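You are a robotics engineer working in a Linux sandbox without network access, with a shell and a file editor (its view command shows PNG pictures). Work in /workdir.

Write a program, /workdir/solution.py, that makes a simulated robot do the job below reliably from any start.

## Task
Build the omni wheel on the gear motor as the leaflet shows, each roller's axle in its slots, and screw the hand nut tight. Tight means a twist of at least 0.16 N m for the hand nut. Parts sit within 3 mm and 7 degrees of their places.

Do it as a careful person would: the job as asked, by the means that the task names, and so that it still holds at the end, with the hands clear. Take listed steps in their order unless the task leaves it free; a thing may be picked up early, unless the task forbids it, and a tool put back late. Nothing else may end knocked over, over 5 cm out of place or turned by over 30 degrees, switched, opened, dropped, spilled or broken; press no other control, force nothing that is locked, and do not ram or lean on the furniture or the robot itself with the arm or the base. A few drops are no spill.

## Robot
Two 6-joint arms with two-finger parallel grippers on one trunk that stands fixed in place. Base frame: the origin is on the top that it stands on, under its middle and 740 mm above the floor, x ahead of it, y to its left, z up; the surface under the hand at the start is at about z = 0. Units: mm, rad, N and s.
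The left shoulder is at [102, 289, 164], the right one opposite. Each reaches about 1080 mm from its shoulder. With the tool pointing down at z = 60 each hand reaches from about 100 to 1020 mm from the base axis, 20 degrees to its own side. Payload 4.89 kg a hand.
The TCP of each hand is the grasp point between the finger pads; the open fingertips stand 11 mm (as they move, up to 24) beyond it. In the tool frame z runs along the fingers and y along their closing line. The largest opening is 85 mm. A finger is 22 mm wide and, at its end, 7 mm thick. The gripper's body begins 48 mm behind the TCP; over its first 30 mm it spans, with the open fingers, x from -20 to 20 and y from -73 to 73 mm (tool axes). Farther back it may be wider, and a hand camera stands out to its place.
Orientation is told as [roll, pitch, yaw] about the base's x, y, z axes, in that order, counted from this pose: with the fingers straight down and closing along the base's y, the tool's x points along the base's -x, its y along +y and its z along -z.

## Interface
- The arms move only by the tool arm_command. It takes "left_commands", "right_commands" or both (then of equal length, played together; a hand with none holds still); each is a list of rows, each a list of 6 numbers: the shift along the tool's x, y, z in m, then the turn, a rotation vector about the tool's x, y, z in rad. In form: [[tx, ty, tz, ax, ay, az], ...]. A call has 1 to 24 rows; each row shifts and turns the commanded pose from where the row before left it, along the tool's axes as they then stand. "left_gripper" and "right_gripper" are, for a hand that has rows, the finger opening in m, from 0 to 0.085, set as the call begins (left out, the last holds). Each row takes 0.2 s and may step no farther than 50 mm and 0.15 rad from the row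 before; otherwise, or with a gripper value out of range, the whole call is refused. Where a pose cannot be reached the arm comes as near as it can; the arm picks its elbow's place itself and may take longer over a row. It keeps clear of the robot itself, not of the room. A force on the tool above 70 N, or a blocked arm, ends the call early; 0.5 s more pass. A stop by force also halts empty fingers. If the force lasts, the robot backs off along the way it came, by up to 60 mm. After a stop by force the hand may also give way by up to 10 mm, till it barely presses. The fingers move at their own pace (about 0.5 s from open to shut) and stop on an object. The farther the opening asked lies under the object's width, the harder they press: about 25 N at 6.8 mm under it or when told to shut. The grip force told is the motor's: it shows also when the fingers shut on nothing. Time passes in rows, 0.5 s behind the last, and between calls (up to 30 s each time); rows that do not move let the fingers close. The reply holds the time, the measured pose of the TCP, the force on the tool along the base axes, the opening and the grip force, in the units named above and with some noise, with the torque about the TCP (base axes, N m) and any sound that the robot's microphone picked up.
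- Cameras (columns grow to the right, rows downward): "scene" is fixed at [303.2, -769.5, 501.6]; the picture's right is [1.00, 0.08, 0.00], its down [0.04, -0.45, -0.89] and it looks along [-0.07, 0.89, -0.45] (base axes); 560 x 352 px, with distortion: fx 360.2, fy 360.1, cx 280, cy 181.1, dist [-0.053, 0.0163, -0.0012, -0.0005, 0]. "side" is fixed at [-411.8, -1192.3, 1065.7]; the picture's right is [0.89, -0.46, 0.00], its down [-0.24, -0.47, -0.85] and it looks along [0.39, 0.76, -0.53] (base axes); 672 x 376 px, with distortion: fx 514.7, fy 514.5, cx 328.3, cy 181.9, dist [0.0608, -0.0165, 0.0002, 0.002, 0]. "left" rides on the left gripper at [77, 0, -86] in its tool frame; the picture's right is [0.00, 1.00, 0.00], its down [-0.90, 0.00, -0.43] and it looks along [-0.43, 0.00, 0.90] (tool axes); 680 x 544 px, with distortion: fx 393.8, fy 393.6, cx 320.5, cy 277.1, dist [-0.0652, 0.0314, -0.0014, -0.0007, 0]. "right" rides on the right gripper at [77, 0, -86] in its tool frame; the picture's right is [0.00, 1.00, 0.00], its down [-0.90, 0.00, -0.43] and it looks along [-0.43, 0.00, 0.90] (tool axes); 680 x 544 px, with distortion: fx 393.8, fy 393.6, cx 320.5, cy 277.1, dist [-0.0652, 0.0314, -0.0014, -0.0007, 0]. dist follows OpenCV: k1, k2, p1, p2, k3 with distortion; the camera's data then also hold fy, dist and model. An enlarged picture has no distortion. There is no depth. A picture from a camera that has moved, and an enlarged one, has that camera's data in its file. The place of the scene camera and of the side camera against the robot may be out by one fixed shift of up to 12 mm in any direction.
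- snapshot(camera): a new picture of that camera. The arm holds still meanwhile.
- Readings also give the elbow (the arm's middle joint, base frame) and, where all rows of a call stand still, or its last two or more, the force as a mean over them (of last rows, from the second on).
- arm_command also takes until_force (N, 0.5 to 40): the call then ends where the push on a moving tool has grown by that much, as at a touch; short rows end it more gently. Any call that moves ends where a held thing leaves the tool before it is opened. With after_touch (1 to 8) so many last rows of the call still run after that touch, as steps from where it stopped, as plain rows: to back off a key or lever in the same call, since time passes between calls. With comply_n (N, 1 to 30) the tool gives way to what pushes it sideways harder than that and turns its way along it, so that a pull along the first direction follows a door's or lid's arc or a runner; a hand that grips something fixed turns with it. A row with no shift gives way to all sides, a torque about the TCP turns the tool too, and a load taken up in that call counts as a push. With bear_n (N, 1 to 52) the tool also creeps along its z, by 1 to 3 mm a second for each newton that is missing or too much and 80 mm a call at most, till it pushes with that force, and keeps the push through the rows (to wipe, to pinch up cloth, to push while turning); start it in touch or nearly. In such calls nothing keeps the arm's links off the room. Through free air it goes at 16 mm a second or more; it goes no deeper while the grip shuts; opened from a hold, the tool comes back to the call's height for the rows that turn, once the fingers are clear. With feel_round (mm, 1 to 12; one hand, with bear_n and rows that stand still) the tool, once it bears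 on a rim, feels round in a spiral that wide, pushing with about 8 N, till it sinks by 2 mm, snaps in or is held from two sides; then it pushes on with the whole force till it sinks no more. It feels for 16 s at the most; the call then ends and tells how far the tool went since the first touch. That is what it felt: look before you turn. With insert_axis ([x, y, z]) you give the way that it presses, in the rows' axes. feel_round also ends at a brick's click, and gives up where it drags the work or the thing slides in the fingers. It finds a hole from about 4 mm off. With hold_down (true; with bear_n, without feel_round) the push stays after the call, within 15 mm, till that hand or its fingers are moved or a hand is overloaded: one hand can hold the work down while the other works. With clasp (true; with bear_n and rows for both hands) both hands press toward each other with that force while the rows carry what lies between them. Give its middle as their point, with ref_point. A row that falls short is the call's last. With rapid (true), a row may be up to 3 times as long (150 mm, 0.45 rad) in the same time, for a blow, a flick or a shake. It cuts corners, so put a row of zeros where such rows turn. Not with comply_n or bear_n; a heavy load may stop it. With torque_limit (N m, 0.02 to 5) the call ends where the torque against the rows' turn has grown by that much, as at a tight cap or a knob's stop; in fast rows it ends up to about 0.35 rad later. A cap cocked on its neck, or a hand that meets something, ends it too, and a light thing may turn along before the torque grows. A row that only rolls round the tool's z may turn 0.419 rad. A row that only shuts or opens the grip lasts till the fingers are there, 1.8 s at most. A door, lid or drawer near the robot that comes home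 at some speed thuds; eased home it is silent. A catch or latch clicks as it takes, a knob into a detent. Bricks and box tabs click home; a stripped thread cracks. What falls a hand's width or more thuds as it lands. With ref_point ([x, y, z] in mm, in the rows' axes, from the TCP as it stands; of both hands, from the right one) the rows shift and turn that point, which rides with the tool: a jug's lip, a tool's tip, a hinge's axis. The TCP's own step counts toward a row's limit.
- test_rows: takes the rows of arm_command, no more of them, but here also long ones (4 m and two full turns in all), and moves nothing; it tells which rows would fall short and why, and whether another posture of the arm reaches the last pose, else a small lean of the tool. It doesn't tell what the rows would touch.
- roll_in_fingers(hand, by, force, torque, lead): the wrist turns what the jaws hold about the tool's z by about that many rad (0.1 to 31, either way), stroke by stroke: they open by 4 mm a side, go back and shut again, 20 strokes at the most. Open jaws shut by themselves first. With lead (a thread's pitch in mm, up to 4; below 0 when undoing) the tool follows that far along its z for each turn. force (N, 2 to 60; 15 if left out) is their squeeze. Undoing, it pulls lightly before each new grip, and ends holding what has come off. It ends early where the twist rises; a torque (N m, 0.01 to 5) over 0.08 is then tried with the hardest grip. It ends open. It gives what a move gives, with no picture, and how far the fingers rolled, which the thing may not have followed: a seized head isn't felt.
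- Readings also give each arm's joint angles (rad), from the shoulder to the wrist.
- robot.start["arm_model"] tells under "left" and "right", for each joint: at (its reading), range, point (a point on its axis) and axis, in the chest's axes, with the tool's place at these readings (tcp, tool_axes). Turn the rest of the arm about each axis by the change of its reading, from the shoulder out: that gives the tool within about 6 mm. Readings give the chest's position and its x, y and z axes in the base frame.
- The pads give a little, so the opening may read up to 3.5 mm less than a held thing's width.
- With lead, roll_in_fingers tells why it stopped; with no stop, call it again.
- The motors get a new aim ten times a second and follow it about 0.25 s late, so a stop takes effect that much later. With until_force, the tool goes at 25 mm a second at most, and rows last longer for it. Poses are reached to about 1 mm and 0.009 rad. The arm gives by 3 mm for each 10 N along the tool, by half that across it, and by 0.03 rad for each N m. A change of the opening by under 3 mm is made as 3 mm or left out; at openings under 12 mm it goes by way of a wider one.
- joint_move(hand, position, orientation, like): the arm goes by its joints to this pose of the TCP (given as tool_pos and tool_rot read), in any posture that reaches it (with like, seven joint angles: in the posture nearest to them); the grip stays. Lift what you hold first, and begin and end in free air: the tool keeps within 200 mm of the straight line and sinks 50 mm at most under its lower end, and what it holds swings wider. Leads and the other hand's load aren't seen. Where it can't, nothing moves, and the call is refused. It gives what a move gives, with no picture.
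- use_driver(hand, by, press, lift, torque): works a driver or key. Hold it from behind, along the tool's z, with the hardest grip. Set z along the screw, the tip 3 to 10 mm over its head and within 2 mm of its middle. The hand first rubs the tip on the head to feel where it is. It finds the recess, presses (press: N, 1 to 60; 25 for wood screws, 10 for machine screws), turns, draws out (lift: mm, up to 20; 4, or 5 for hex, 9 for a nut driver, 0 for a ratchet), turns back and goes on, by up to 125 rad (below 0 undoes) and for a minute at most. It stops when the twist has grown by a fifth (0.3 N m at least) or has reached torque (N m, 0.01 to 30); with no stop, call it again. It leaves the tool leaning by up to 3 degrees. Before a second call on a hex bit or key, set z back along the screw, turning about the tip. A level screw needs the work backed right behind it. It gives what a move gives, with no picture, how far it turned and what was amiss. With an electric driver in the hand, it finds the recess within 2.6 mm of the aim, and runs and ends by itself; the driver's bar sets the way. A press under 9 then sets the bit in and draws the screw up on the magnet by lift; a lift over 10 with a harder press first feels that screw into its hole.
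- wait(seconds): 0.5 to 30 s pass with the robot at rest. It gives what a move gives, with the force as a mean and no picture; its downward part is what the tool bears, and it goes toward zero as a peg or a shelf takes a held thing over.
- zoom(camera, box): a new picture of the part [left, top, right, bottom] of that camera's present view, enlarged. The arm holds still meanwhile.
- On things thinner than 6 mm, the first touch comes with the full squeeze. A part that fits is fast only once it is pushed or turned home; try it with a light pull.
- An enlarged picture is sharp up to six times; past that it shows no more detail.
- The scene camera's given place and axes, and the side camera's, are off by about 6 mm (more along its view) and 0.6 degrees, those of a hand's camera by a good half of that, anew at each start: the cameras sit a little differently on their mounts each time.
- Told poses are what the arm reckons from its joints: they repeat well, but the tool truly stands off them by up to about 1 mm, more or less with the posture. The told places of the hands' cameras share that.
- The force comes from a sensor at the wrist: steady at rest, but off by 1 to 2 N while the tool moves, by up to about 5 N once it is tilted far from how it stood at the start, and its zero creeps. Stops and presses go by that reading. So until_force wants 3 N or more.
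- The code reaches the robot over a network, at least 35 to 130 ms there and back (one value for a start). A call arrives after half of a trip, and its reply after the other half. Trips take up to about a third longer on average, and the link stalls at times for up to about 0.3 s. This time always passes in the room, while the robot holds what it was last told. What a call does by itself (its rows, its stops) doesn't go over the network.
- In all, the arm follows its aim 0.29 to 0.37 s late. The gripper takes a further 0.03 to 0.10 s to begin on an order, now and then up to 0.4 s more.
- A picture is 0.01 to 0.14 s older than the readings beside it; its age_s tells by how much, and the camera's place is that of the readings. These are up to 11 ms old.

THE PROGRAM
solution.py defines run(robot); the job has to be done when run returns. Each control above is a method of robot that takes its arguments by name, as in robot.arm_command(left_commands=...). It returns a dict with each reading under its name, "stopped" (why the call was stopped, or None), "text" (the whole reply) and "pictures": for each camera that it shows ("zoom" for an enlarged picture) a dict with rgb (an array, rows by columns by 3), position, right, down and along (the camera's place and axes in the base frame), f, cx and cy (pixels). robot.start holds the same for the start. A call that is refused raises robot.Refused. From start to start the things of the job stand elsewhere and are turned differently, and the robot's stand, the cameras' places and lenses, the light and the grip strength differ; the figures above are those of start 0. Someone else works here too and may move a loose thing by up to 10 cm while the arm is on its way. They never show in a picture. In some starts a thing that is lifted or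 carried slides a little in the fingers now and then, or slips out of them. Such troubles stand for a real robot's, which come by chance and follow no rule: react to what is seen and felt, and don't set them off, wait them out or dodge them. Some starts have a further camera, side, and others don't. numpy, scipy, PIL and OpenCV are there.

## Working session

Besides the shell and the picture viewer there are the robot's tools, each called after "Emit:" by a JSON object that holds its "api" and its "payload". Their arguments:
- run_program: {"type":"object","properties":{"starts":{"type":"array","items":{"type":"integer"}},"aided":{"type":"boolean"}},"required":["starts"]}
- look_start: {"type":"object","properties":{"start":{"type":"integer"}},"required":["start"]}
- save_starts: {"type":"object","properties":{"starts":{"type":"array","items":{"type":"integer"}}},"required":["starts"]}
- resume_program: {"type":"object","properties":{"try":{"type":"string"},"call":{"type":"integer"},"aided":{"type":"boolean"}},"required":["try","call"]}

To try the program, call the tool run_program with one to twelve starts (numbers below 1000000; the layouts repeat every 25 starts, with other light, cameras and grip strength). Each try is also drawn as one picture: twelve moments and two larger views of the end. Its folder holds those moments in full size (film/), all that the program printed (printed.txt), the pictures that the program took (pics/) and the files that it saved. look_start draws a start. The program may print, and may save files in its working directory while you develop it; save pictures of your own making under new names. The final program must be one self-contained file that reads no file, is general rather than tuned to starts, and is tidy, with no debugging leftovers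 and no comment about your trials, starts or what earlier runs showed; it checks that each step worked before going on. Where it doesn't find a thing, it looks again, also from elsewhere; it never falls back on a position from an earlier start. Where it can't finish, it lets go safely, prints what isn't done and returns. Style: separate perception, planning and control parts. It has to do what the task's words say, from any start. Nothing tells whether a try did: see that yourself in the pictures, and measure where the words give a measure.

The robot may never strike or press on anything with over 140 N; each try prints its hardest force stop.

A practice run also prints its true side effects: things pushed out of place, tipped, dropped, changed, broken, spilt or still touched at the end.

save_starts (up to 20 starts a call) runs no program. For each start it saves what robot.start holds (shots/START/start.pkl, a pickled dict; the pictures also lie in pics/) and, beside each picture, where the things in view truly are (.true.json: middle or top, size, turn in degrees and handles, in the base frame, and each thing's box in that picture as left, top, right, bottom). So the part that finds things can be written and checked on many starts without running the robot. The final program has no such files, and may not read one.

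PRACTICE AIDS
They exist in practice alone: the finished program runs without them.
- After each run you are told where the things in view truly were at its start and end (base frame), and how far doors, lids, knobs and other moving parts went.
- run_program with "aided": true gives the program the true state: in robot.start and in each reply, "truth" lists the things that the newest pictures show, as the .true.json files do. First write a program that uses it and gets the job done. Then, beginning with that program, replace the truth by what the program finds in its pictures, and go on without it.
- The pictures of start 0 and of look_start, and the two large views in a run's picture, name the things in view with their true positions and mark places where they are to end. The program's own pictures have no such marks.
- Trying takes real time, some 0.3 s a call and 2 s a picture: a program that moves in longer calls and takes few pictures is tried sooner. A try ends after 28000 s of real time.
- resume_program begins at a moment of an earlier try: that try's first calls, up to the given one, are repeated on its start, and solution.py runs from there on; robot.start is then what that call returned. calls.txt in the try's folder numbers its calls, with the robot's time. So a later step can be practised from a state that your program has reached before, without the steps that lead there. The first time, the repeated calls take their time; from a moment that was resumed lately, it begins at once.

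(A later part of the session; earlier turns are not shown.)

```bash
cd /workdir; head -c 29000 src/f_job.py
```

```text
# ======================================================================================
# The job
# ======================================================================================

BENCH = (-40, -520, 590, 660)
# Places and attitudes (yaw, pitch) of the right hand from which its camera sees the bench.
VIEWS = [((370, -130, 340), 0, 0.55), ((370, -170, 340), 0, 0), ((370, 260, 340), 0, 0.5), ((370, 290, 340), 0, 0)]
FURTHER_VIEWS = [((330, -330, 330), -0.8, 0.2), ((420, -360, 330), 0, 0.4), ((260, -20, 330), 1.2, 0.1),
                 ((450, 60, 330), 0, 0.1), ((400, 480, 300), 0.6, 0), ((400, 480, 300), 0, 0.5)]
MOST_TROUBLES = 25


class GiveUp(Exception):
    """The job can't be finished."""


class Cell:
    """The two arms, of which one works while the other is parked, and the record of what lies where."""

    def __init__(self, robot):
        self.left, self.right = Arm(robot, "left"), Arm(robot, "right")
        self.arm = None
        self.motor = self.shaft = None
        self.built, self.loose = [], []

    @property
    def wheel(self):
        return [self.motor, self.shaft, *self.built] if self.motor else []

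    @property
    def things(self):
        return self.wheel + self.loose

    @property
    def top_plate(self):
        return next((thing for thing in reversed(self.built) if thing.kind in PLATES), None)

    def use(self, arm):
        """Park the other arm and make this one ready to work."""
        if arm is not self.arm:
            idle = self.left if arm is self.right else self.right
            idle.travel(idle.reach.parking(False))
            if idle is self.left:
                idle.travel(idle.reach.parking(True))
            if self.arm:
                arm.travel(arm.reach.parking(False))
            self.arm = arm
        if arm.correction is None and self.motor:
            marks = [self.top_plate] if self.built else self.wheel
            correction, seen, support = camera_correction(self.circle(marks), marks, without(self.wheel, *marks))
            print("calibrated", arm.side, fmt(correction), [fmt(t.pose) for t in seen], support)  #DEV
            if support < 0.6:
                raise Trouble(f"the {arm.side} camera doesn't show the motor clearly")
            arm.correction = correction
            arm.take_offset(marks[-1].place - seen[-1].place)
        return arm

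    def circle(self, things):
        """Close pictures of things on the motor's axis, from four sides."""
        pictures = []
        for twist, pitch in ((0, 0.3), (-1.5, -0.1), (0, -0.2), (1.6, 0.1)):
            self.arm.view(np.array([*things[0].place[:2], 55 + things[0].place[2] / 2]), 235, twist, pitch)
            pictures.append(self.arm.look(*things))
        return pictures

    def scan(self, views):
        """A picture of the bench from each of the views that the right arm can reach."""
        arm = self.use(self.right)
        for place, yaw, pitch in views:
            tool = level(place, yaw) @ turn(pitch * Y) @ TOOL_DOWN
            if arm.can_follow(arm.reach.route(arm.aim, tool)):
                arm.travel(tool, 85)
                yield arm.look()

    def find_motor(self):
        """Find the motor and its shaft, and with them how the right camera sits on its mount."""
        for picture in self.scan(VIEWS + FURTHER_VIEWS):
            for motor in distinct(find(picture, MOTOR, BENCH), 1):
                motor.pose[2, 3] = 0
                pictures = self.circle([motor, Thing(SHAFT, motor.pose)])
                correction, (motor,), _ = camera_correction(pictures, [motor])
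                for close in pictures:
                    close.pose = close.told @ correction
                correction, things, support = camera_correction(pictures, [motor, shaft_on(motor, pictures)])
                print("calibrated", fmt(correction), [fmt(t.pose) for t in things], support)  #DEV
                if support > 0.7:
                    self.right.correction, (self.motor, self.shaft) = correction, things
                    return
        raise GiveUp("the gear motor wasn't found")

    def survey(self, strays=()):
        """Look for all loose things anew, from further views as well while a part is missing."""
        wanted = {kind: count - sum(thing.kind is kind for thing in self.built) for kind, count in KIT.items()}
        found = {kind: [(thing, 9) for thing in strays if thing.kind is kind] for kind in wanted}
        found[HOLDER] = [(thing, 0) for thing in self.loose if thing.kind is HOLDER]
        for seen, picture in enumerate(self.scan(VIEWS + FURTHER_VIEWS), 1):
            for kind, count in wanted.items():
                found[kind] += find(picture, kind, BENCH, count, self.wheel + list(strays)) if count else []
            known = {kind: distinct(found[kind], count) for kind, count in wanted.items()}
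            self.loose = sum(known.values(), [])
            missing = [kind for kind in wanted if kind is not HOLDER and len(known[kind]) < wanted[kind]]
            DEV.draw(picture, self.loose, "survey")  #DEV
            if seen >= len(VIEWS) and not missing:
                break
        for thing in without(self.loose, *strays):
            if thing.kind not in PLATES or tilt_of(thing.pose) < 0.05:
                height = thing.kind.rest if thing.place[2] < thing.kind.rest + 6 else thing.place[2]
                thing.pose = level((*thing.place[:2], height), yaw_of(thing.pose))
        for thing in self.loose: print("  ", thing.kind.name, fmt(thing.pose))  #DEV

    def inspect(self):
        """Look at the wheel from above and bring its record up to date. Returns the parts that lie on it askew."""
        arm = self.arm
        plate = self.top_plate
        height = plate.place[2] + plate.kind.top if plate else FLANGE_TOP
        arm.view(np.array([*self.shaft.place[:2], height]), 215, 0, -0.15)
        picture = arm.look(plate or Thing(BLUE, self.shaft.pose @ shift(z=height)))
        if plate:
            self.built = self.built[:self.built.index(plate) + 1]
            seats = roller_seats(plate) if plate.kind is not GREEN else []
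            self.refit(picture, plate, [Thing(ROLLER, seat) for seat in seats])
            rollers = [seated(picture, ROLLER, seat, self.wheel) for seat in roller_seats(plate)[:len(seats)]]
            self.built += without(rollers, None)
        kind, seat = next_step(self.shaft, self.built)
        if kind in PLATES:
            self.built += without([seated(picture, kind, seat, self.wheel)], None)
        if kind is not next_step(self.shaft, self.built)[0]:
            return []
        heights = np.arange(seat[2, 3], STUD_TOP + 10, 9) if kind in PLATES else seat[2, 3] + np.array([-8, 0, 9, 18])
        found = find(picture, kind, round_about(self.shaft.place, 75), 1, self.wheel, heights)
        strays = [thing for thing in distinct(found, 3)
                  if all(other.kind is not kind or gap_between(thing.pose, other.pose) > 15 for other in self.built)]
        DEV.draw(picture, self.built + strays, "inspect")  #DEV
        print("inspected", len(self.built), [(t.kind.name, fmt(t.pose)) for t in strays])  #DEV
        return strays

    def refit(self, picture, plate, more=()):
        """Follow a plate that has shifted within its play on the shaft."""
        others = without(self.wheel, plate) + list(more)
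        seen, support = fit([picture], plate, (1.5, 1.5, 1, 0.03, 0.03, 0.04), others)
        print("   plate", fmt(seen.pose), "%.2f" % support)  #DEV
        if support > 0.6:
            plate.pose = seen.pose


class Job:
    """The steps of the leaflet, each checked, and what to do when one goes wrong."""

    def __init__(self, robot):
        self.cell = Cell(robot)
        self.bad_tools = []
        self.reaching_in = False
        self.tight = False

    def choose(self, kind):
        """An arm, and a grasp of a loose thing of the kind that it can reach: upright and roomy if there is one."""
        cell = self.cell
        things = sorted((thing for thing in cell.loose if thing.kind is kind),
                        key=lambda thing: gap_between(thing.pose, cell.shaft.pose))
        if not things:
            raise GiveUp(f"no {kind.name} is left in sight")
        easy = any(thing.place[1] < 0 or attitudes(thing, cell.right.reach, cell.right.aim)[0][0] < 0.35
                   for thing in things)
        for arm in (cell.right, cell.left) if easy else (cell.left, cell.right):
            cell.use(arm).open_for(kind)
            for (limit, margin), thing in itertools.product(((0.5, 2.0), (3.0, 2.0), (3.0, 0.8)), things):
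                for grasp in grasps(thing, without(cell.things, thing), arm.reach, arm.aim, limit, margin):
                    tool = grasp.tool
                    if any(alike(bad, tool, 5, 0.1) for bad in self.bad_tools):
                        continue
                    way_in = arm.reach.route(arm.aim, tool @ shift(z=-STAND_OFF)) + [tool @ shift(z=-35), tool]
                    if arm.can_follow(way_in + [shift(*step) @ tool for step in rise(tool)]):
                        print("grasp", kind.name, arm.side, tfmt(tool), limit, margin, arm.reply["time_s"])  #DEV
                        return arm, grasp
        raise Trouble(f"neither hand can get at the {kind.name}")

    def approach(self, kind):
        """Stand over a loose thing of the kind, with a grasp that a close look has confirmed."""
        for _ in range(4):
            arm, grasp = self.choose(kind)
            thing, planned = grasp.thing, grasp.tool
            others = without(self.cell.things, thing)
            arm.travel(planned @ shift(z=-STAND_OFF))
            picture = arm.look(thing)
            seen = locate(picture, thing, [other for other in others if other.kind is not HOLDER])
            DEV.draw(picture, [seen or thing], "pick")  #DEV
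            if seen is None:
                raise Trouble(f"the {kind.name} isn't where it was seen")
            thing.pose = seen.pose
            tool = grasp.tool
            if (alike(tool, planned, 9, 0.15) and hand_clearance(tool, kind, others) > 0
                    and arm.can_follow([tool @ shift(z=-35), tool])):
                return arm, grasp
        raise Trouble(f"no safe grasp of the {kind.name} was found")

    def take(self, kind):
        """Close the fingers on a loose thing of the kind, and return that thing."""
        arm, grasp = self.approach(kind)
        self.reaching_in = True
        self.bad_tools.append(grasp.tool)
        arm.move(grasp.tool @ shift(z=-35))
        if arm.feel(grasp.tool, 5, 3.5) > 2.5 and arm.feel(grasp.tool, 5, 2) > 2.5:
            raise Trouble(f"the fingers met something at the {kind.name}")
        arm.grip(0)
        if not arm.grips(kind):
            arm.open_for(kind)
            raise Trouble(f"the fingers didn't close on the {kind.name}")
        self.bad_tools.pop()
        self.reaching_in = False
        arm.load = Load(kind, inverse(grasp.thing.pose @ grasp.like) @ arm.pose)
        self.cell.loose.remove(grasp.thing)
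        return grasp.thing

    def lift(self, thing):
        """Lift a thing that was just taken, after drawing its holder out from beside an arm's foot if need be."""
        cell, arm = self.cell, self.cell.arm
        feet = (cell.left.reach.foot, cell.right.reach.foot)
        pull = holder_pull(thing, cell.loose, feet) if thing.kind is ROLLER else None
        if pull is not None:
            drawn = pull - unit(pull) * max(arm.feel(shift(*pull) @ arm.aim, 12, 3), 0)
            arm.move(shift(*-unit(pull)) @ arm.aim)
            print("   drew the holder", pull, drawn, arm.force)  #DEV
            for other in [thing] + cell.loose:
                if other.kind in (ROLLER, HOLDER) and in_row(thing, other):
                    other.pose = shift(*drawn - unit(pull)) @ other.pose
        arm.move(*[shift(*step) @ arm.aim for step in way_out(thing, arm.aim, cell.things)], stride=12)

    def put_down(self):
        """Set the load down on a free spot of the bench."""
        cell, arm = self.cell, self.cell.arm
        load = arm.load
        for spot in free_spots(load.kind, cell.things, cell.motor):
            for like in settings(load, spot, cell.things, arm.reach, arm.aim)[:3] or [np.eye(4)]:
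                tool = spot @ like @ load.hold
                if arm.can_follow(arm.reach.route(arm.aim, shift(z=45) @ tool) + [tool]):
                    arm.travel(shift(z=45) @ tool, stride=30)
                    arm.feel(shift(z=-6) @ tool, 3.5, 2.5)
                    print("   put down", fmt(load.thing_at(arm.pose).pose))  #DEV
                    return arm.let_go()
        raise Trouble(f"there is no free spot for the {load.kind.name}")

    def measure_load(self, *more):
        """Look how the load sits between the fingers. Returns the picture."""
        arm = self.cell.arm
        picture = arm.look(arm.load.thing_at(arm.pose), *more)
        load = held(picture, arm.load, arm.pose)
        DEV.draw(picture, [(load or arm.load).thing_at(arm.pose)] + self.cell.wheel, "hover")  #DEV
        if load is None:
            raise Trouble(f"the {arm.load.kind.name} doesn't sit between the fingers as it should")
        arm.load = load
        return picture

    def hover(self, seat, height):
        """Bring the load to a height over its seat. Returns the seat, turned as the load is, and a picture."""
        cell, arm = self.cell, self.cell.arm
        for _ in range(3):
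            load = arm.load
            if load.kind is NUT:
                upright = tilt_of(load.hold @ TOOL_DOWN) < 0.06 and np.linalg.norm(load.hold[:2, 3]) < 4
                likes = [screwing_start(load, seat, arm.reach)] if upright else []
            else:
                likes = settings(load, seat, cell.things, arm.reach, arm.aim)
            tools = ((like, seat @ like @ load.hold) for like in likes)
            like = next((like for like, tool in tools
                         if arm.can_follow(arm.reach.route(arm.aim, tool) + [tool @ shift(z=-STAND_OFF)])), None)
            if like is None:
                break
            print("   setting", tfmt(seat @ like @ load.hold), hand_clearance(seat @ like @ load.hold, load.kind, cell.things))  #DEV
            arm.travel(shift(z=height) @ seat @ like @ load.hold, stride=30)
            picture = self.measure_load(cell.top_plate if load.kind is ROLLER else cell.shaft)
            if alike(load.hold, arm.load.hold, 4, 0.06):
                return seat @ like, picture
        raise Trouble(f"the {arm.load.kind.name} has to be taken anew to go to its place")

    def lower(self, seat, start, force, slack):
        """Lower the load from a height `start` onto its seat. Returns whether it got there; if not, it is back up."""
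        arm = self.cell.arm
        home = seat @ arm.load.hold
        arm.move(shift(z=start) @ home, stride=10)
        for _ in range(2):
            above = arm.feel(shift(z=-1.8) @ home, force, 2 if start > 20 else 1.3) - 1.8
            print("   down", "%.1f" % above, fmt(inverse(seat) @ arm.load.thing_at(arm.pose).pose), arm.force, arm.torque)  #DEV
            if above < slack:
                return True
            home = arm.yielding() @ home
            arm.play([shift(z=above + 2) @ home] * 2)
        arm.move(shift(z=start) @ home, stride=5)
        return False

    def confirm(self, kind, seat):
        """Let go, and see that the thing sits in its place."""
        cell, arm = self.cell, self.cell.arm
        arm.let_go()
        picture = arm.look(cell.top_plate if kind is ROLLER else Thing(kind, seat))
        if kind is ROLLER:
            cell.refit(picture, cell.top_plate, [Thing(kind, seat)])
            seat = min(roller_seats(cell.top_plate), key=lambda other: gap_between(other, seat))
        thing = seated(picture, kind, seat, cell.wheel)
        DEV.draw(picture, cell.built + [thing or Thing(kind, seat)], "seated")  #DEV
        if thing is None:
            raise Trouble(f"the {kind.name} doesn't sit in its place")
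        cell.built.append(thing)

    def mount_plate(self, kind, seat):
        self.lift(self.take(kind))
        arm, over_stud = self.cell.arm, STUD_TOP - seat[2, 3]
        for _ in range(3):
            seat, _ = self.hover(seat, over_stud + 18)
            arm.move(shift(z=over_stud - 6) @ seat @ arm.load.hold, stride=10)
            self.measure_load()
            if self.lower(seat, over_stud - 8, 6, 2.3):
                return self.confirm(kind, seat)
        raise Trouble(f"the {kind.name} doesn't go down the shaft")

    def mount_roller(self, seat):
        cell, plate = self.cell, self.cell.top_plate
        slot = inverse(plate.pose) @ seat
        self.lift(self.take(ROLLER))
        for _ in range(3):
            seat, picture = self.hover(plate.pose @ slot, 28)
            turned = inverse(plate.pose) @ seat
            cell.refit(picture, plate, [cell.arm.load.thing_at(cell.arm.pose)])
            if self.lower(plate.pose @ turned, 16, 3.5, 3.0):
                return self.confirm(ROLLER, plate.pose @ turned)
        raise Trouble("the roller doesn't go into its slots")

    def mount_nut(self, seat):
        """Set the nut on the stud, start its thread and screw it tight."""
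        cell = self.cell
        nut = self.take(NUT)
        arm = cell.arm
        on_stud = np.linalg.norm(nut.place[:2] - seat[:2, 3]) < 3 and abs(nut.place[2] - seat[2, 3]) < 9
        if not (on_stud and arm.load_is_fast()):
            self.lift(nut)
            self.start_thread(seat)
        self.reaching_in = True
        if not any(arm.screw() for _ in range(5)):
            raise Trouble("the hand nut doesn't get tight")
        arm.back_out()
        self.reaching_in = False
        self.check_nut()

    def start_thread(self, seat):
        arm = self.cell.arm
        for _ in range(4):
            turned, _ = self.hover(seat, 28)
            if self.lower(turned, 11, 3.5, 2.0):
                stroke = arm.reach.twist(arm.aim) + 2.8
                for angle in (stroke, -1.5, 1.5):
                    arm.press_and_turn(angle)
                    if angle > 0 and arm.load_is_fast():
                        return
                arm.move(shift(z=15) @ arm.aim, stride=5)
        raise Trouble("the hand nut doesn't take the thread")

    def check_nut(self):
        """See that the nut, which doesn't turn any more, has come down on the green plate."""
        cell, arm = self.cell, self.cell.arm
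        plate = cell.top_plate
        seat = level((*cell.shaft.place[:2], plate.place[2] + GREEN.top))
        picture = arm.look(Thing(NUT, seat))
        nuts = distinct(find(picture, NUT, round_about(cell.shaft.place, 10), 1, (), seat[2, 3] + np.array([0, 6])), 1)
        print("nut", [fmt(n.pose) for n in nuts], fmt(seat))  #DEV
        DEV.draw(picture, nuts, "nut")  #DEV
        if not nuts or nuts[0].place[2] > seat[2, 3] + 4.2:
            raise Trouble("the hand nut hasn't come down on the wheel")
        cell.built += nuts
        self.tight = True

    def free_hand(self):
        """Get the working hand empty and up into free air."""
        arm = self.cell.arm
        if arm is None:
            return
        if arm.load and not arm.grips(arm.load.kind):
            arm.load = None
        if self.reaching_in:
            self.reaching_in = False
            arm.back_out()
        if arm.pose[2, 3] < TRAVEL_HEIGHT:
            arm.move(shift(z=TRAVEL_HEIGHT - arm.aim[2, 3]) @ arm.aim, stride=10)
        if arm.load:
            self.put_down()

    def take_stock(self):
        """Find out anew where everything is."""
        cell = self.cell
        self.free_hand()
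        if cell.motor:
            cell.survey(cell.inspect())
        else:
            cell.find_motor()
            cell.survey()

    def advance(self):
        """Do the leaflet's next step; a plate goes on only when all rollers under it are seen to sit."""
        cell = self.cell
        DEV.checkpoint(self)  #DEV
        kind, seat = next_step(cell.shaft, cell.built)
        if kind in (WHITE, GREEN):
            cell.inspect()
            if next_step(cell.shaft, cell.built)[0] is not kind:
                raise Trouble("a roller has come out of its slots")
        if kind is ROLLER:
            self.mount_roller(seat)
        elif kind is NUT:
            self.mount_nut(seat)
        else:
            self.mount_plate(kind, seat)

    def build(self):
        for _ in range(MOST_TROUBLES):
            try:
                self.take_stock()
                while not self.tight:
                    self.advance()
                return
            except Trouble as trouble:
                print(f"Looking again: {trouble}.")
        raise GiveUp("too much went wrong")

    def withdraw(self):
        """Let go of anything held and take the hand away from the wheel."""
        for _ in range(3):
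            try:
                self.free_hand()
                if self.cell.arm:
                    self.cell.arm.travel(self.cell.arm.reach.parking(False))
                return
            except Trouble as trouble:
                print(f"While withdrawing: {trouble}.")

    def left_to_do(self):
        counts = {kind: KIT[kind] - sum(thing.kind is kind for thing in self.cell.built) for kind in (*PLATES, ROLLER, NUT)}
        return ", ".join(f"{kind.name} ({count})" for kind, count in counts.items() if count)


def run(robot):
    robot = DEV.wrap(robot)  #DEV
    job = Job(robot)
    DEV.restore(job, robot)  #DEV
    try:
        job.build()
        print("Done: the wheel is built and its hand nut is tight.")
    except GiveUp as reason:
        print(f"Not done, as {reason}. Still to be fitted: {job.left_to_do()}.")
    job.withdraw()
```

```bash
cd /workdir; cat src/c1_fit.py src/c2_find.py
```

```text
# ======================================================================================
# Perception
# ======================================================================================


class Picture:
    """A camera picture with its lens, the told pose of its camera and what hides things in it."""

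    def __init__(self, data, correction=None, offset=(0, 0, 0)):
        axes = np.column_stack([data["right"], data["down"], data["along"]])
        self.told = shift(*np.add(data["position"], offset))
        self.told[:3, :3] = Rotation.from_matrix(axes).as_matrix()
        self.pose = self.told if correction is None else self.told @ correction
        self.focal = np.array([data["f"], data.get("fy", data["f"])])
        self.centre = np.array([data["cx"], data["cy"]])
        self.distortion = np.asarray(data.get("dist", np.zeros(5)), float)
        self.rgb = cv2.GaussianBlur(data["rgb"].astype(np.float32), (0, 0), 0.7)
        self.size = np.array(self.rgb.shape[1::-1])
        self.screens = []

    def pixels(self, points):
        """Where points, given in the camera's frame, lie in the picture."""
        depth = np.maximum(points[..., 2], 1.0)
        x, y = np.clip(points[..., 0] / depth, -2, 2), np.clip(points[..., 1] / depth, -2, 2)
        k1, k2, p1, p2, _ = self.distortion
        r2 = x * x + y * y
        gain = 1 + r2 * (k1 + k2 * r2)
        bent = np.stack([x * gain + 2 * p1 * x * y + p2 * (r2 + 2 * x * x),
                         y * gain + 2 * p2 * x * y + p1 * (r2 + 2 * y * y)], axis=-1)
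        return bent * self.focal + self.centre

    def project(self, points):
        return self.pixels(apply(inverse(self.pose), points))

    def holds(self, pixels, margin=2.0):
        return np.all((pixels > margin) & (pixels < self.size - 1 - margin), axis=-1)

    def colours(self, pixels):
        pixels = pixels.astype(np.float32)
        return cv2.remap(self.rgb, pixels[..., 0], pixels[..., 1], cv2.INTER_CUBIC, borderMode=cv2.BORDER_REPLICATE)

    def hidden(self, points, others=()):
        """Which points, given in the camera's frame, lie behind the hand or behind other things."""
        hidden = np.zeros(len(points), bool)
        screens = [(shape, pose, -0.6) for shape, pose in self.screens]
        for shape, pose, skin in screens + [(other.kind.shape, other.pose, 0.0) for other in others]:
            back = inverse(pose) @ self.pose
            hidden |= shape.hides(place_of(back), apply(back, points), skin)
        return hidden


class EdgeMatch:
    """The visible edge points of a shape in a picture, each with the picture's edges near it."""

    CHOICES = 4

    def __init__(self, picture, shape, seen_as, reach, others=()):
        eye = place_of(inverse(seen_as))
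        points, directions = shape.outline_from(eye)
        local = apply(seen_as, points)
        pixels = picture.pixels(local)
        tangents = picture.pixels(apply(seen_as, points + 0.1 * directions)) - pixels
        scale = picture.focal[0] / np.maximum(local[:, 2], 1.0)
        keep = picture.holds(pixels, 3) & (local[:, 2] > 20) & (np.linalg.norm(tangents, axis=1) > 0.03 * scale)
        keep[keep] = ~shape.hides(eye, points[keep])
        keep[keep] = ~picture.hidden(local[keep], others)
        self.picture, self.points, self.origins, self.scale = picture, points[keep], pixels[keep], scale[keep]
        tangents = unit(tangents[keep])
        self.normals = tangents[:, ::-1] * [1, -1]
        self.offsets = self.strengths = np.zeros((0, self.CHOICES))
        if len(self.points):
            self.offsets, self.strengths = self._search(tangents, reach)

    def _search(self, tangents, reach):
        """The strongest colour steps across each edge point: their offsets in mm and their weights."""
        half = int(np.clip(reach * np.median(self.scale), 3, 40)) + 2
        across = np.arange(-half, half + 1.0)
        line = self.origins[:, None] + across[None, :, None] * self.normals[:, None]
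        side = tangents[:, None] * np.clip(0.5 * self.scale, 1, 2.5)[:, None, None]
        profile = sum(self.picture.colours(line + k * side) for k in (-1, 0, 1)) / 3
        grey = profile.mean(axis=2, keepdims=True)
        profile = grey + (profile - grey) * (0.8 + 130 / (np.abs(grey) + 15))
        slope = np.linalg.norm(profile[:, 2:] - profile[:, :-2], axis=2) / (2 * np.sqrt(3))
        before, here, after = slope[:, :-2], slope[:, 1:-1], slope[:, 2:]
        peaks = np.where((here >= before) & (here > after) & self.picture.holds(line[:, 2:-2]), here, 0)
        fine = 0.5 * (before - after) / np.minimum(before - 2 * here + after, -1e-6)
        offsets = (across[2:-2] + np.clip(fine, -0.5, 0.5)) / self.scale[:, None]
        strengths = np.clip((peaks - 1.2) / 6.0, 0, None)
        strengths = strengths / (1 + strengths)
        best = np.argsort(-strengths * np.exp(-0.5 * (offsets / reach) ** 2), axis=1)[:, :self.CHOICES]
        return np.take_along_axis(offsets, best, 1), np.take_along_axis(strengths, best, 1)

    def positions(self, seen_as):
        """How far, in mm, each edge point has gone across its edge with the shape at a new pose."""
        moved = self.picture.pixels(apply(seen_as, self.points)) - self.origins
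        return np.einsum("ij,ij->i", moved, self.normals) / self.scale

    def pull(self, positions, width):
        """For each edge point: the way to its likeliest picture edge, and the trust in it."""
        misses = self.offsets - positions[:, None]
        widths = np.maximum(width, 0.45 / self.scale)[:, None]
        trust = self.strengths / (1 + (misses / widths) ** 2) ** 2
        best = trust.argmax(axis=1)[:, None]
        return np.take_along_axis(misses, best, 1)[:, 0], np.take_along_axis(trust, best, 1)[:, 0]

    def support(self, seen_as):
        """The share of the edge points that lie on an edge of the picture."""
        misses = np.abs(self.offsets - self.positions(seen_as)[:, None])
        near = (misses < np.maximum(0.35, 0.8 / self.scale)[:, None]) & (self.strengths > 0.1)
        return float(near.any(axis=1).mean()) if len(near) >= 12 else 0.0


def adjust(sights, spread, reaches):
    """Find the numbers that lay shapes on their edges in pictures.

    A sight is (picture, shape, function from the numbers to the shape's pose in the camera's frame,
    things that may hide it). spread is how far each number may be from zero.
    Returns the numbers and the support that each sight gives them.
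    """
    spread = np.asarray(spread, float)
    free = np.flatnonzero(spread > 0)
    values = np.zeros(len(spread))
    for reach in reaches:
        matches = [(EdgeMatch(picture, shape, seen(values), reach, others), seen)
                   for picture, shape, seen, others in sights]
        slope = np.vstack([
            np.column_stack([match.positions(seen(values + step)) for step in 0.01 * np.diag(spread)[free]])
            - match.positions(seen(values))[:, None] for match, seen in matches]) / 0.01
        share = np.concatenate([np.full(len(match.points), 60 / (60 + len(match.points))) for match, _ in matches])
        for width in np.geomspace(reach / 2, max(reach / 6, 0.15), 6):
            pulls = [match.pull(match.positions(seen(values)), width) for match, seen in matches]
            misses, trust = (np.concatenate(column) for column in zip(*pulls))
            weighted = slope.T * trust * share / max(width / 2, 0.25) ** 2
            pull = weighted @ misses - values[free] / spread[free]
            values[free] += np.linalg.solve(weighted @ slope + np.eye(len(free)), pull) * spread[free]
    return values, [match.support(seen(values)) for match, seen in matches]


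def fit(pictures, thing, spread, others=(), reaches=(4, 2, 1), about=None):
    """The thing, moved onto its edges in the pictures, and their support.

    spread is how far it may shift along and turn round the axes of the pose `about` (by default its own).
    """
    about = thing.pose if about is None else about
    own = inverse(about) @ thing.pose

    def sight(picture):
        start = inverse(picture.pose) @ about
        return picture, thing.kind.shape, lambda values: start @ nudge(values) @ own, others

    values, support = adjust([sight(picture) for picture in pictures], spread, reaches)
    return Thing(thing.kind, about @ nudge(values) @ own), max(support)


def has_colour(rgb, colour):
    """Which of the colours rgb pass for the named one under any usual light."""
    red, green, blue = np.moveaxis(rgb + 4.0, -1, 0)
    if colour == "orange":
        return (green < 0.6 * red) & (blue < 0.4 * red) & (red > 45)
    if colour == "blue":
        return (blue > 1.25 * red) & (blue > 1.1 * green)
    if colour == "green":
        return (green > 1.2 * red) & (green > 1.1 * blue)
    brightest, darkest = np.max(rgb, axis=-1), np.min(rgb, axis=-1)
    if colour == "white":
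        return (darkest > 70) & (darkest > 0.58 * brightest)
    return (brightest < 110) & (brightest - darkest < 28)


def colour_share(picture, thing, others=()):
    """The share of the thing's visible patches that have its colour in the picture."""
    local = apply(inverse(picture.pose) @ thing.pose, thing.kind.patches)
    pixels = picture.pixels(local)
    visible = picture.holds(pixels) & ~picture.hidden(local, others)
    right = has_colour(picture.colours(pixels[None])[0], thing.kind.colour)
    return float(right[visible].mean()) if visible.any() else 0.0


@lru_cache(maxsize=None)
def templates(kind):
    """The cell size for searching a kind, and for each yaw its edge directions and patches on that grid."""
    sampled = [sample_line(line, 0.5) for line in kind.outline]
    points, directions = (np.vstack(column) for column in zip(*sampled))
    radius = np.linalg.norm(points[:, :2], axis=1).max()
    cell = np.sqrt(radius) / 2.8
    half = int(radius / cell) + 2

    def raster(places, values):
        grid = np.zeros((2 * half + 1, 2 * half + 1), np.float32)
        columns, rows = np.round(places[:, :2] / cell).astype(int).T + half
        np.add.at(grid, (rows, columns), values / len(places))
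        return grid

    found = []
    for yaw in np.linspace(0, kind.period, int(kind.period * radius / (2 * cell)), endpoint=False):
        pose = turn(yaw * Z)
        doubled = 2 * (np.arctan2(directions[:, 1], directions[:, 0]) + yaw + np.pi / 2)
        found.append((yaw, raster(apply(pose, points), np.cos(doubled)), raster(apply(pose, points), np.sin(doubled)),
                      raster(apply(pose, kind.patches), np.ones(len(kind.patches)))))
    return cell, found


def likely_poses(picture, kind, area, height, count):
    """Upright poses at a height, within area (x0, y0, x1, y1), where the picture looks most like the kind."""
    cell, found = templates(kind)
    xs, ys = np.arange(area[0] - 75, area[2] + 75, cell), np.arange(area[1] - 75, area[3] + 75, cell)
    grid = np.stack([*np.meshgrid(xs, ys), np.full((len(ys), len(xs)), height + kind.top)], axis=-1)
    pixels = picture.project(grid).astype(np.float32)
    smoothing = 0.3 * cell * picture.focal[0] / (picture.pose[2, 3] - height - kind.top)
    view = cv2.remap(cv2.GaussianBlur(picture.rgb, (0, 0), max(smoothing, 0.3)), pixels[..., 0], pixels[..., 1],
                     cv2.INTER_LINEAR, borderMode=cv2.BORDER_REPLICATE)
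    inside = picture.holds(pixels)
    coloured = has_colour(view, kind.colour) & inside
    if not coloured.any():
        return []
    left, top, columns, rows = cv2.boundingRect(cv2.dilate(coloured.astype(np.uint8), np.ones((9, 9))))
    grid, view, inside, coloured = (a[top:top + rows, left:left + columns] for a in (grid, view, inside, coloured))
    along_x, along_y = cv2.Sobel(view, -1, 1, 0) / 8, cv2.Sobel(view, -1, 0, 1) / 8
    scale = inside / ((along_x ** 2 + along_y ** 2).sum(axis=2) + 100)
    fields = [(along_x ** 2 - along_y ** 2).sum(axis=2) * scale, (2 * along_x * along_y).sum(axis=2) * scale, coloured]
    fields = [cv2.GaussianBlur(field.astype(np.float32), (0, 0), 0.6) for field in fields]
    best, best_yaw = np.zeros(inside.shape, np.float32), np.zeros(inside.shape)
    for yaw, *kernels in found:
        cosine, sine, colour = (cv2.filter2D(field, -1, kernel, borderType=cv2.BORDER_CONSTANT)
                                for field, kernel in zip(fields, kernels))
        score = (cosine + sine) * colour
        best_yaw[score > best] = yaw
        best = np.maximum(best, score)
    best *= inside & np.all((grid[..., :2] >= area[:2]) & (grid[..., :2] <= area[2:]), axis=-1)
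    poses = []
    while len(poses) < count and best.max() > 0.15:
        row, column = np.unravel_index(best.argmax(), best.shape)
        poses.append((level((*grid[row, column, :2], height), best_yaw[row, column]), float(best.max())))
        cv2.circle(best, (int(column), int(row)), int(max(20, kind.radius / 2) / cell), 0, -1)
    return poses


def righted(thing):
    """The thing with a roller's z axis turned upward round its axle, which changes nothing else."""
    roll = np.arctan2(thing.pose[2, 1], thing.pose[2, 2]) if thing.kind is ROLLER else 0.0
    return Thing(thing.kind, thing.pose @ turn(-roll * X))


def settle(picture, thing, others, lift):
    """Fit a thing that lies about where it is given: level, or aslant where that suits its edges much better."""
    flat, support = fit([picture], thing, (4, 4, lift, 0, 0, 0.1), others, (5, 3, 1.5, 1))
    if support > 0.85 or thing.kind in (MOTOR, HOLDER):
        return flat, support
    aslant, better = fit([picture], flat, (3, 3, 5, 0.12, 0.12, 0.05), others, (5, 3, 1.5, 1))
    return (righted(aslant), better) if better > support + 0.1 else (flat, support)


def find(picture, kind, area, count=1, others=(), heights=None):
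    """The things of a kind that the picture shows lying within area, each with a mark for how well."""
    found = []
    for height in [kind.rest] if heights is None else heights:
        for pose, score in likely_poses(picture, kind, area, height, count + 2):
            if colour_share(picture, Thing(kind, pose), others) < 0.6:
                continue
            thing, support = settle(picture, Thing(kind, pose), others, 3)
            DEV.found(thing, score, support, colour_share(picture, thing, others))  #DEV
            if (score > 0.55 or support > 0.68) and colour_share(picture, thing, others) > 0.8:
                found.append((thing, score + support))
    return found


def distinct(found, count):
    """The best marked of found things of one kind, each only once."""
    things = []
    for thing, _ in sorted(found, key=lambda entry: -entry[1]):
        if len(things) < count and all(gap_between(thing.pose, other.pose) > max(24, thing.kind.radius / 2)
                                       and clearance(thing.kind.shape, thing.pose, [other]) > -5 for other in things):
            things.append(thing)
    return things


def round_about(place, radius):
    return (*(place[:2] - radius), *(place[:2] + radius))


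def locate(picture, thing, others):
    """A loose thing as a close picture shows it, at or near where it is expected, or None."""
    seen, support = settle(picture, thing, others, 1.5)
    print("   close look", fmt(thing.pose), fmt(seen.pose), "%.2f" % support)  #DEV
    if support < 0.75 or colour_share(picture, seen, others) < 0.8:
        heights = thing.kind.rest + np.array([-5, 5, 15, 25]) + max(thing.place[2] - thing.kind.rest - 15, 0)
        found = find(picture, thing.kind, round_about(thing.place, 30), 1, others, heights)
        if not found:
            return None
        seen, support = settle(picture, distinct(found, 1)[0], others, 3)
        print("   searched", fmt(seen.pose), "%.2f" % support)  #DEV
    return seen if support > 0.6 else None


def held(picture, load, tool):
    """The load as it truly sits between the fingers, where it may have slid or swung, or None."""
    pads = tool @ shift(z=finger_reach(load.kind.width) - load.kind.depth)
    expected = inverse(pads) @ load.thing_at(tool).pose
    fits = []
    for swing, along, down in itertools.product((0, 0.15, -0.15, 0.3, -0.3), (0, 6, -6), (0, 5)):
        start = Thing(load.kind, pads @ nudge((along, 0, down, 0, swing, 0)) @ expected)
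        fits.append(fit([picture], start, (3, 0.8, 2.5, 0.02, 0.08, 0.03), (), (5, 3, 1.5, 1), pads))
        if fits[-1][1] > 0.78:
            break
    thing, support = max(fits, key=lambda entry: entry[1])
    print("   held", fmt(inverse(pads) @ thing.pose @ inverse(expected)), "%.2f" % support, len(fits))  #DEV
    return Load(load.kind, inverse(thing.pose) @ tool) if support > 0.6 else None


def seated(picture, kind, seat, others):
    """The thing of a kind that the picture shows sitting properly at its seat, or None."""
    thing, support = fit([picture], Thing(kind, seat), (2, 2, 2.5, 0.04, 0.06, 0.06), others)
    miss = inverse(seat) @ righted(thing).pose
    print("   seated", kind.name, fmt(miss), "%.2f %.2f" % (support, colour_share(picture, thing, others)))  #DEV
    if kind is ROLLER:
        ends = box((-27, 27), [0], [0])
        home = np.all(np.abs(apply(miss, ends) - ends) < (3, 2.6, 3.3))
    else:
        home = np.all(np.abs(place_of(miss)) < (3, 3, 2.8)) and tilt_of(miss) < 0.06
    return thing if home and support > 0.6 and colour_share(picture, thing, others) > 0.7 else None


def camera_correction(pictures, things, others=()):
    """How the camera truly sits on its mount, from pictures of the same things taken from several sides.

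    Returns that correction, the things at their refined poses and the mean support of their edges.
    """
    def moved(index, values):
        own = values[9 + 6 * index:15 + 6 * index]
        return shift(*values[6:9]) @ things[index].pose @ nudge(own)

    def sight(picture, index):
        return (picture, things[index].kind.shape,
                lambda values: inverse(picture.told @ nudge(values)) @ moved(index, values),
                without([*things, *others], things[index]))

    spread = [3, 3, 3, 0.007, 0.007, 0.007, 6, 6, 0.3] + [0.3, 0.3, 0.3, 0, 0, 0.08] * len(things)
    sights = [sight(picture, index) for picture in pictures for index in range(len(things))]
    values, support = adjust(sights, spread, (8, 5, 3, 1.5, 1))
    return nudge(values), [Thing(t.kind, moved(k, values)) for k, t in enumerate(things)], float(np.mean(support))


def shaft_on(motor, pictures):
    """The motor's shaft, turned as the pictures show it."""
    fits = [fit(pictures, Thing(SHAFT, motor.pose @ turn(yaw * Z)), (0, 0, 0, 0, 0, 0.1), [motor], (2, 1))
            for yaw in np.arange(8) * FIFTH / 8]
    return max(fits, key=lambda entry: entry[1])[0]
```

```bash
cd /workdir; grep -v "^   note.*other arm" runs/018_start18/log.txt | tail -70 | cut -c1-220; ls runs/018_start18 | head -50
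```

```text
   setting (234.1 80.6 99.1 | -6.8 -0.0 143.9) 3.0359173994531794
   held (-0.9 -0.5 1.1 | -0.0 -1.4 -0.2) 0.86 1
   plate (270.6 131.1 60.1 | 0.2 -0.1 17.8) 0.93
   note: 360.2 stopped in row 15 (right hand): TOUCH | at (233.2 80.1 100.7 | -7.0 1.2 143.4) [ 1.1 -1.4  1.4] [0.22, 0.13, 0.01] 27.7
   down -0.3 (0.6 0.4 -0.2 | -0.1 -0.0 -0.1) [ 1.1 -1.4  1.4] [0.22, 0.13, 0.01]
   grip 34.2 -> 34.4 0.0 [ 0.5 -1.3  0.7]
   plate (270.7 131.3 59.8 | 0.2 -0.1 17.6) 0.90
   seated roller (0.3 0.3 -0.7 | -0.2 0.6 0.2) 0.84 1.00
== step 9 call 217 t 364.3
   grip 36.2 -> 37.2 0.0 [ 0.6 -1.   0.3]
grasp roller right (194.9 393.0 35.8 | -6.9 0.0 172.6) 0.5 2.0 365.9
   close look (195.2 394.9 20.0 | 0.0 0.0 172.6) (193.9 396.3 19.9 | 0.0 0.0 172.3) 0.89
   grip 0 -> 27.7 23.6 [ 1.2 -1.4 -0.3]
   off aim (192.7 387.3 152.2 | -6.9 0.0 172.3) at (193.9 394.4 52.6 | -7.1 -0.1 172.4) [ 0.1 -0.3 -0.6]
[call 229] Looking again: the right arm didn't get where it was sent (out of reach).
   off aim (193.9 394.4 175.0 | -7.1 -0.1 172.4) at (193.9 394.4 52.5 | -7.1 -0.1 172.4) [ 0.1 -0.4 -0.6]
[call 230] Looking again: the right arm didn't get where it was sent (out of reach).
   off aim (193.9 394.4 175.0 | -7.1 -0.1 172.4) at (193.9 394.4 52.5 | -7.1 -0.1 172.4) [ 0.2  0.  -0.7]
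[call 231] Looking again: the right arm didn't get where it was sent (out of reach).
   off aim (193.9 394.4 175.0 | -7.1 -0.1 172.4) at (193.9 394.4 52.5 | -7.1 -0.1 172.4) [ 0.  -0.4 -0.6]
[call 232] Looking again: the right arm didn't get where it was sent (out of reach).
   off aim (193.9 394.4 175.0 | -7.1 -0.1 172.4) at (193.9 394.4 52.5 | -7.1 -0.1 172.4) [ 0.   0.1 -0.3]
[call 233] Looking again: the right arm didn't get where it was sent (out of reach).
   off aim (193.9 394.4 175.0 | -7.1 -0.1 172.4) at (193.9 394.4 52.5 | -7.1 -0.1 172.4) [ 0.1  0.  -0.6]
[call 234] Looking again: the right arm didn't get where it was sent (out of reach).
   off aim (193.9 394.4 175.0 | -7.1 -0.1 172.4) at (193.9 394.4 52.5 | -7.1 -0.1 172.4) [-0.2 -0.1 -0.4]
[call 235] Looking again: the right arm didn't get where it was sent (out of reach).
   off aim (193.9 394.4 175.0 | -7.1 -0.1 172.4) at (193.9 394.4 52.5 | -7.1 -0.1 172.4) [ 0.5  0.2 -0.4]
[call 236] Looking again: the right arm didn't get where it was sent (out of reach).
   off aim (193.9 394.4 175.0 | -7.1 -0.1 172.4) at (193.9 394.4 52.5 | -7.1 -0.1 172.4) [ 0.2  0.1 -0.3]
[call 237] Looking again: the right arm didn't get where it was sent (out of reach).
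   off aim (193.9 394.4 175.0 | -7.1 -0.1 172.4) at (193.9 394.4 52.5 | -7.1 -0.1 172.4) [ 0.1 -0.2 -0.4]
[call 238] Looking again: the right arm didn't get where it was sent (out of reach).
   off aim (193.9 394.4 175.0 | -7.1 -0.1 172.4) at (193.9 394.4 52.5 | -7.1 -0.1 172.4) [ 0.   0.  -0.8]
[call 239] Looking again: the right arm didn't get where it was sent (out of reach).
   off aim (193.9 394.4 175.0 | -7.1 -0.1 172.4) at (193.9 394.4 52.5 | -7.1 -0.1 172.4) [ 0.4 -0.1 -0.5]
[call 240] Looking again: the right arm didn't get where it was sent (out of reach).
   off aim (193.9 394.4 175.0 | -7.1 -0.1 172.4) at (193.9 394.4 52.5 | -7.1 -0.1 172.4) [ 0.3 -0.1 -0.2]
[call 241] Looking again: the right arm didn't get where it was sent (out of reach).
   off aim (193.9 394.4 175.0 | -7.1 -0.1 172.4) at (193.9 394.4 52.5 | -7.1 -0.1 172.4) [ 0.1  0.2 -0.4]
[call 242] Looking again: the right arm didn't get where it was sent (out of reach).
   off aim (193.9 394.4 175.0 | -7.1 -0.1 172.4) at (193.9 394.4 52.5 | -7.1 -0.1 172.4) [-0.1  0.  -0.2]
[call 243] Looking again: the right arm didn't get where it was sent (out of reach).
   off aim (193.9 394.4 175.0 | -7.1 -0.1 172.4) at (193.9 394.4 52.5 | -7.1 -0.1 172.4) [ 0.2 -0.2 -0.4]
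[call 244] Looking again: the right arm didn't get where it was sent (out of reach).
   off aim (193.9 394.4 175.0 | -7.1 -0.1 172.4) at (193.9 394.4 52.5 | -7.1 -0.1 172.4) [ 0.1 -0.2 -0.4]
[call 245] Looking again: the right arm didn't get where it was sent (out of reach).
   off aim (193.9 394.4 175.0 | -7.1 -0.1 172.4) at (193.9 394.4 52.5 | -7.1 -0.1 172.4) [ 0.1 -0.2 -0.5]
[call 246] Looking again: the right arm didn't get where it was sent (out of reach).
   off aim (193.9 394.4 175.0 | -7.1 -0.1 172.4) at (193.9 394.4 52.5 | -7.1 -0.1 172.4) [ 0.  -0.1 -0.2]
[call 247] Looking again: the right arm didn't get where it was sent (out of reach).
   off aim (193.9 394.4 175.0 | -7.1 -0.1 172.4) at (193.9 394.4 52.5 | -7.1 -0.1 172.4) [-0.1  0.  -0.3]
[call 248] Looking again: the right arm didn't get where it was sent (out of reach).
   off aim (193.9 394.4 175.0 | -7.1 -0.1 172.4) at (193.9 394.4 52.5 | -7.1 -0.1 172.4) [ 0.  -0.3 -0.4]
[call 249] Looking again: the right arm didn't get where it was sent (out of reach).
   off aim (193.9 394.4 175.0 | -7.1 -0.1 172.4) at (193.9 394.4 52.5 | -7.1 -0.1 172.4) [ 0.2  0.  -0.4]
[call 250] Looking again: the right arm didn't get where it was sent (out of reach).
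   off aim (193.9 394.4 175.0 | -7.1 -0.1 172.4) at (193.9 394.4 52.5 | -7.1 -0.1 172.4) [ 0.1 -0.2 -0.5]
[call 251] Looking again: the right arm didn't get where it was sent (out of reach).
   off aim (193.9 394.4 175.0 | -7.1 -0.1 172.4) at (193.9 394.4 52.5 | -7.1 -0.1 172.4) [ 0.2 -0.2 -0.4]
[call 252] Looking again: the right arm didn't get where it was sent (out of reach).
   off aim (193.9 394.4 175.0 | -7.1 -0.1 172.4) at (193.9 394.4 52.5 | -7.1 -0.1 172.4) [ 0.2  0.  -0.7]
[call 253] Looking again: the right arm didn't get where it was sent (out of reach).
[call 253] Not done, as too much went wrong. Still to be fitted: green plate (1), roller (3), hand nut (1).
   off aim (193.9 394.4 175.0 | -7.1 -0.1 172.4) at (193.9 394.4 52.5 | -7.1 -0.1 172.4) [ 0.1 -0.3 -0.4]
[call 254] While withdrawing: the right arm didn't get where it was sent (out of reach).
   off aim (193.9 394.4 175.0 | -7.1 -0.1 172.4) at (193.9 394.4 52.5 | -7.1 -0.1 172.4) [ 0.3  0.1 -0.2]
[call 255] While withdrawing: the right arm didn't get where it was sent (out of reach).
   off aim (193.9 394.4 175.0 | -7.1 -0.1 172.4) at (193.9 394.4 52.5 | -7.1 -0.1 172.4) [ 0.   0.  -0.2]
[call 256] While withdrawing: the right arm didn't get where it was sent (out of reach).
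calls.txt
dbg_018_survey.jpg
dbg_021_survey.jpg
dbg_024_survey.jpg
dbg_027_survey.jpg
dbg_042_pick.jpg
dbg_050_hover.jpg
dbg_052_hover.jpg
dbg_059_seated.jpg
dbg_068_pick.jpg
dbg_076_hover.jpg
dbg_082_seated.jpg
dbg_086_pick.jpg
dbg_095_hover.jpg
dbg_101_seated.jpg
dbg_105_pick.jpg
dbg_114_hover.jpg
dbg_120_seated.jpg
dbg_124_pick.jpg
dbg_132_hover.jpg
dbg_138_seated.jpg
dbg_142_pick.jpg
dbg_150_hover.jpg
dbg_156_seated.jpg
dbg_158_inspect.jpg
dbg_162_pick.jpg
dbg_170_hover.jpg
dbg_172_hover.jpg
dbg_178_seated.jpg
dbg_183_pick.jpg
dbg_192_hover.jpg
dbg_198_seated.jpg
dbg_202_pick.jpg
dbg_211_hover.jpg
dbg_217_seated.jpg
dbg_224_pick.jpg
film
film.png
log.txt
pics
printed.txt
solution.py
states.pkl
```

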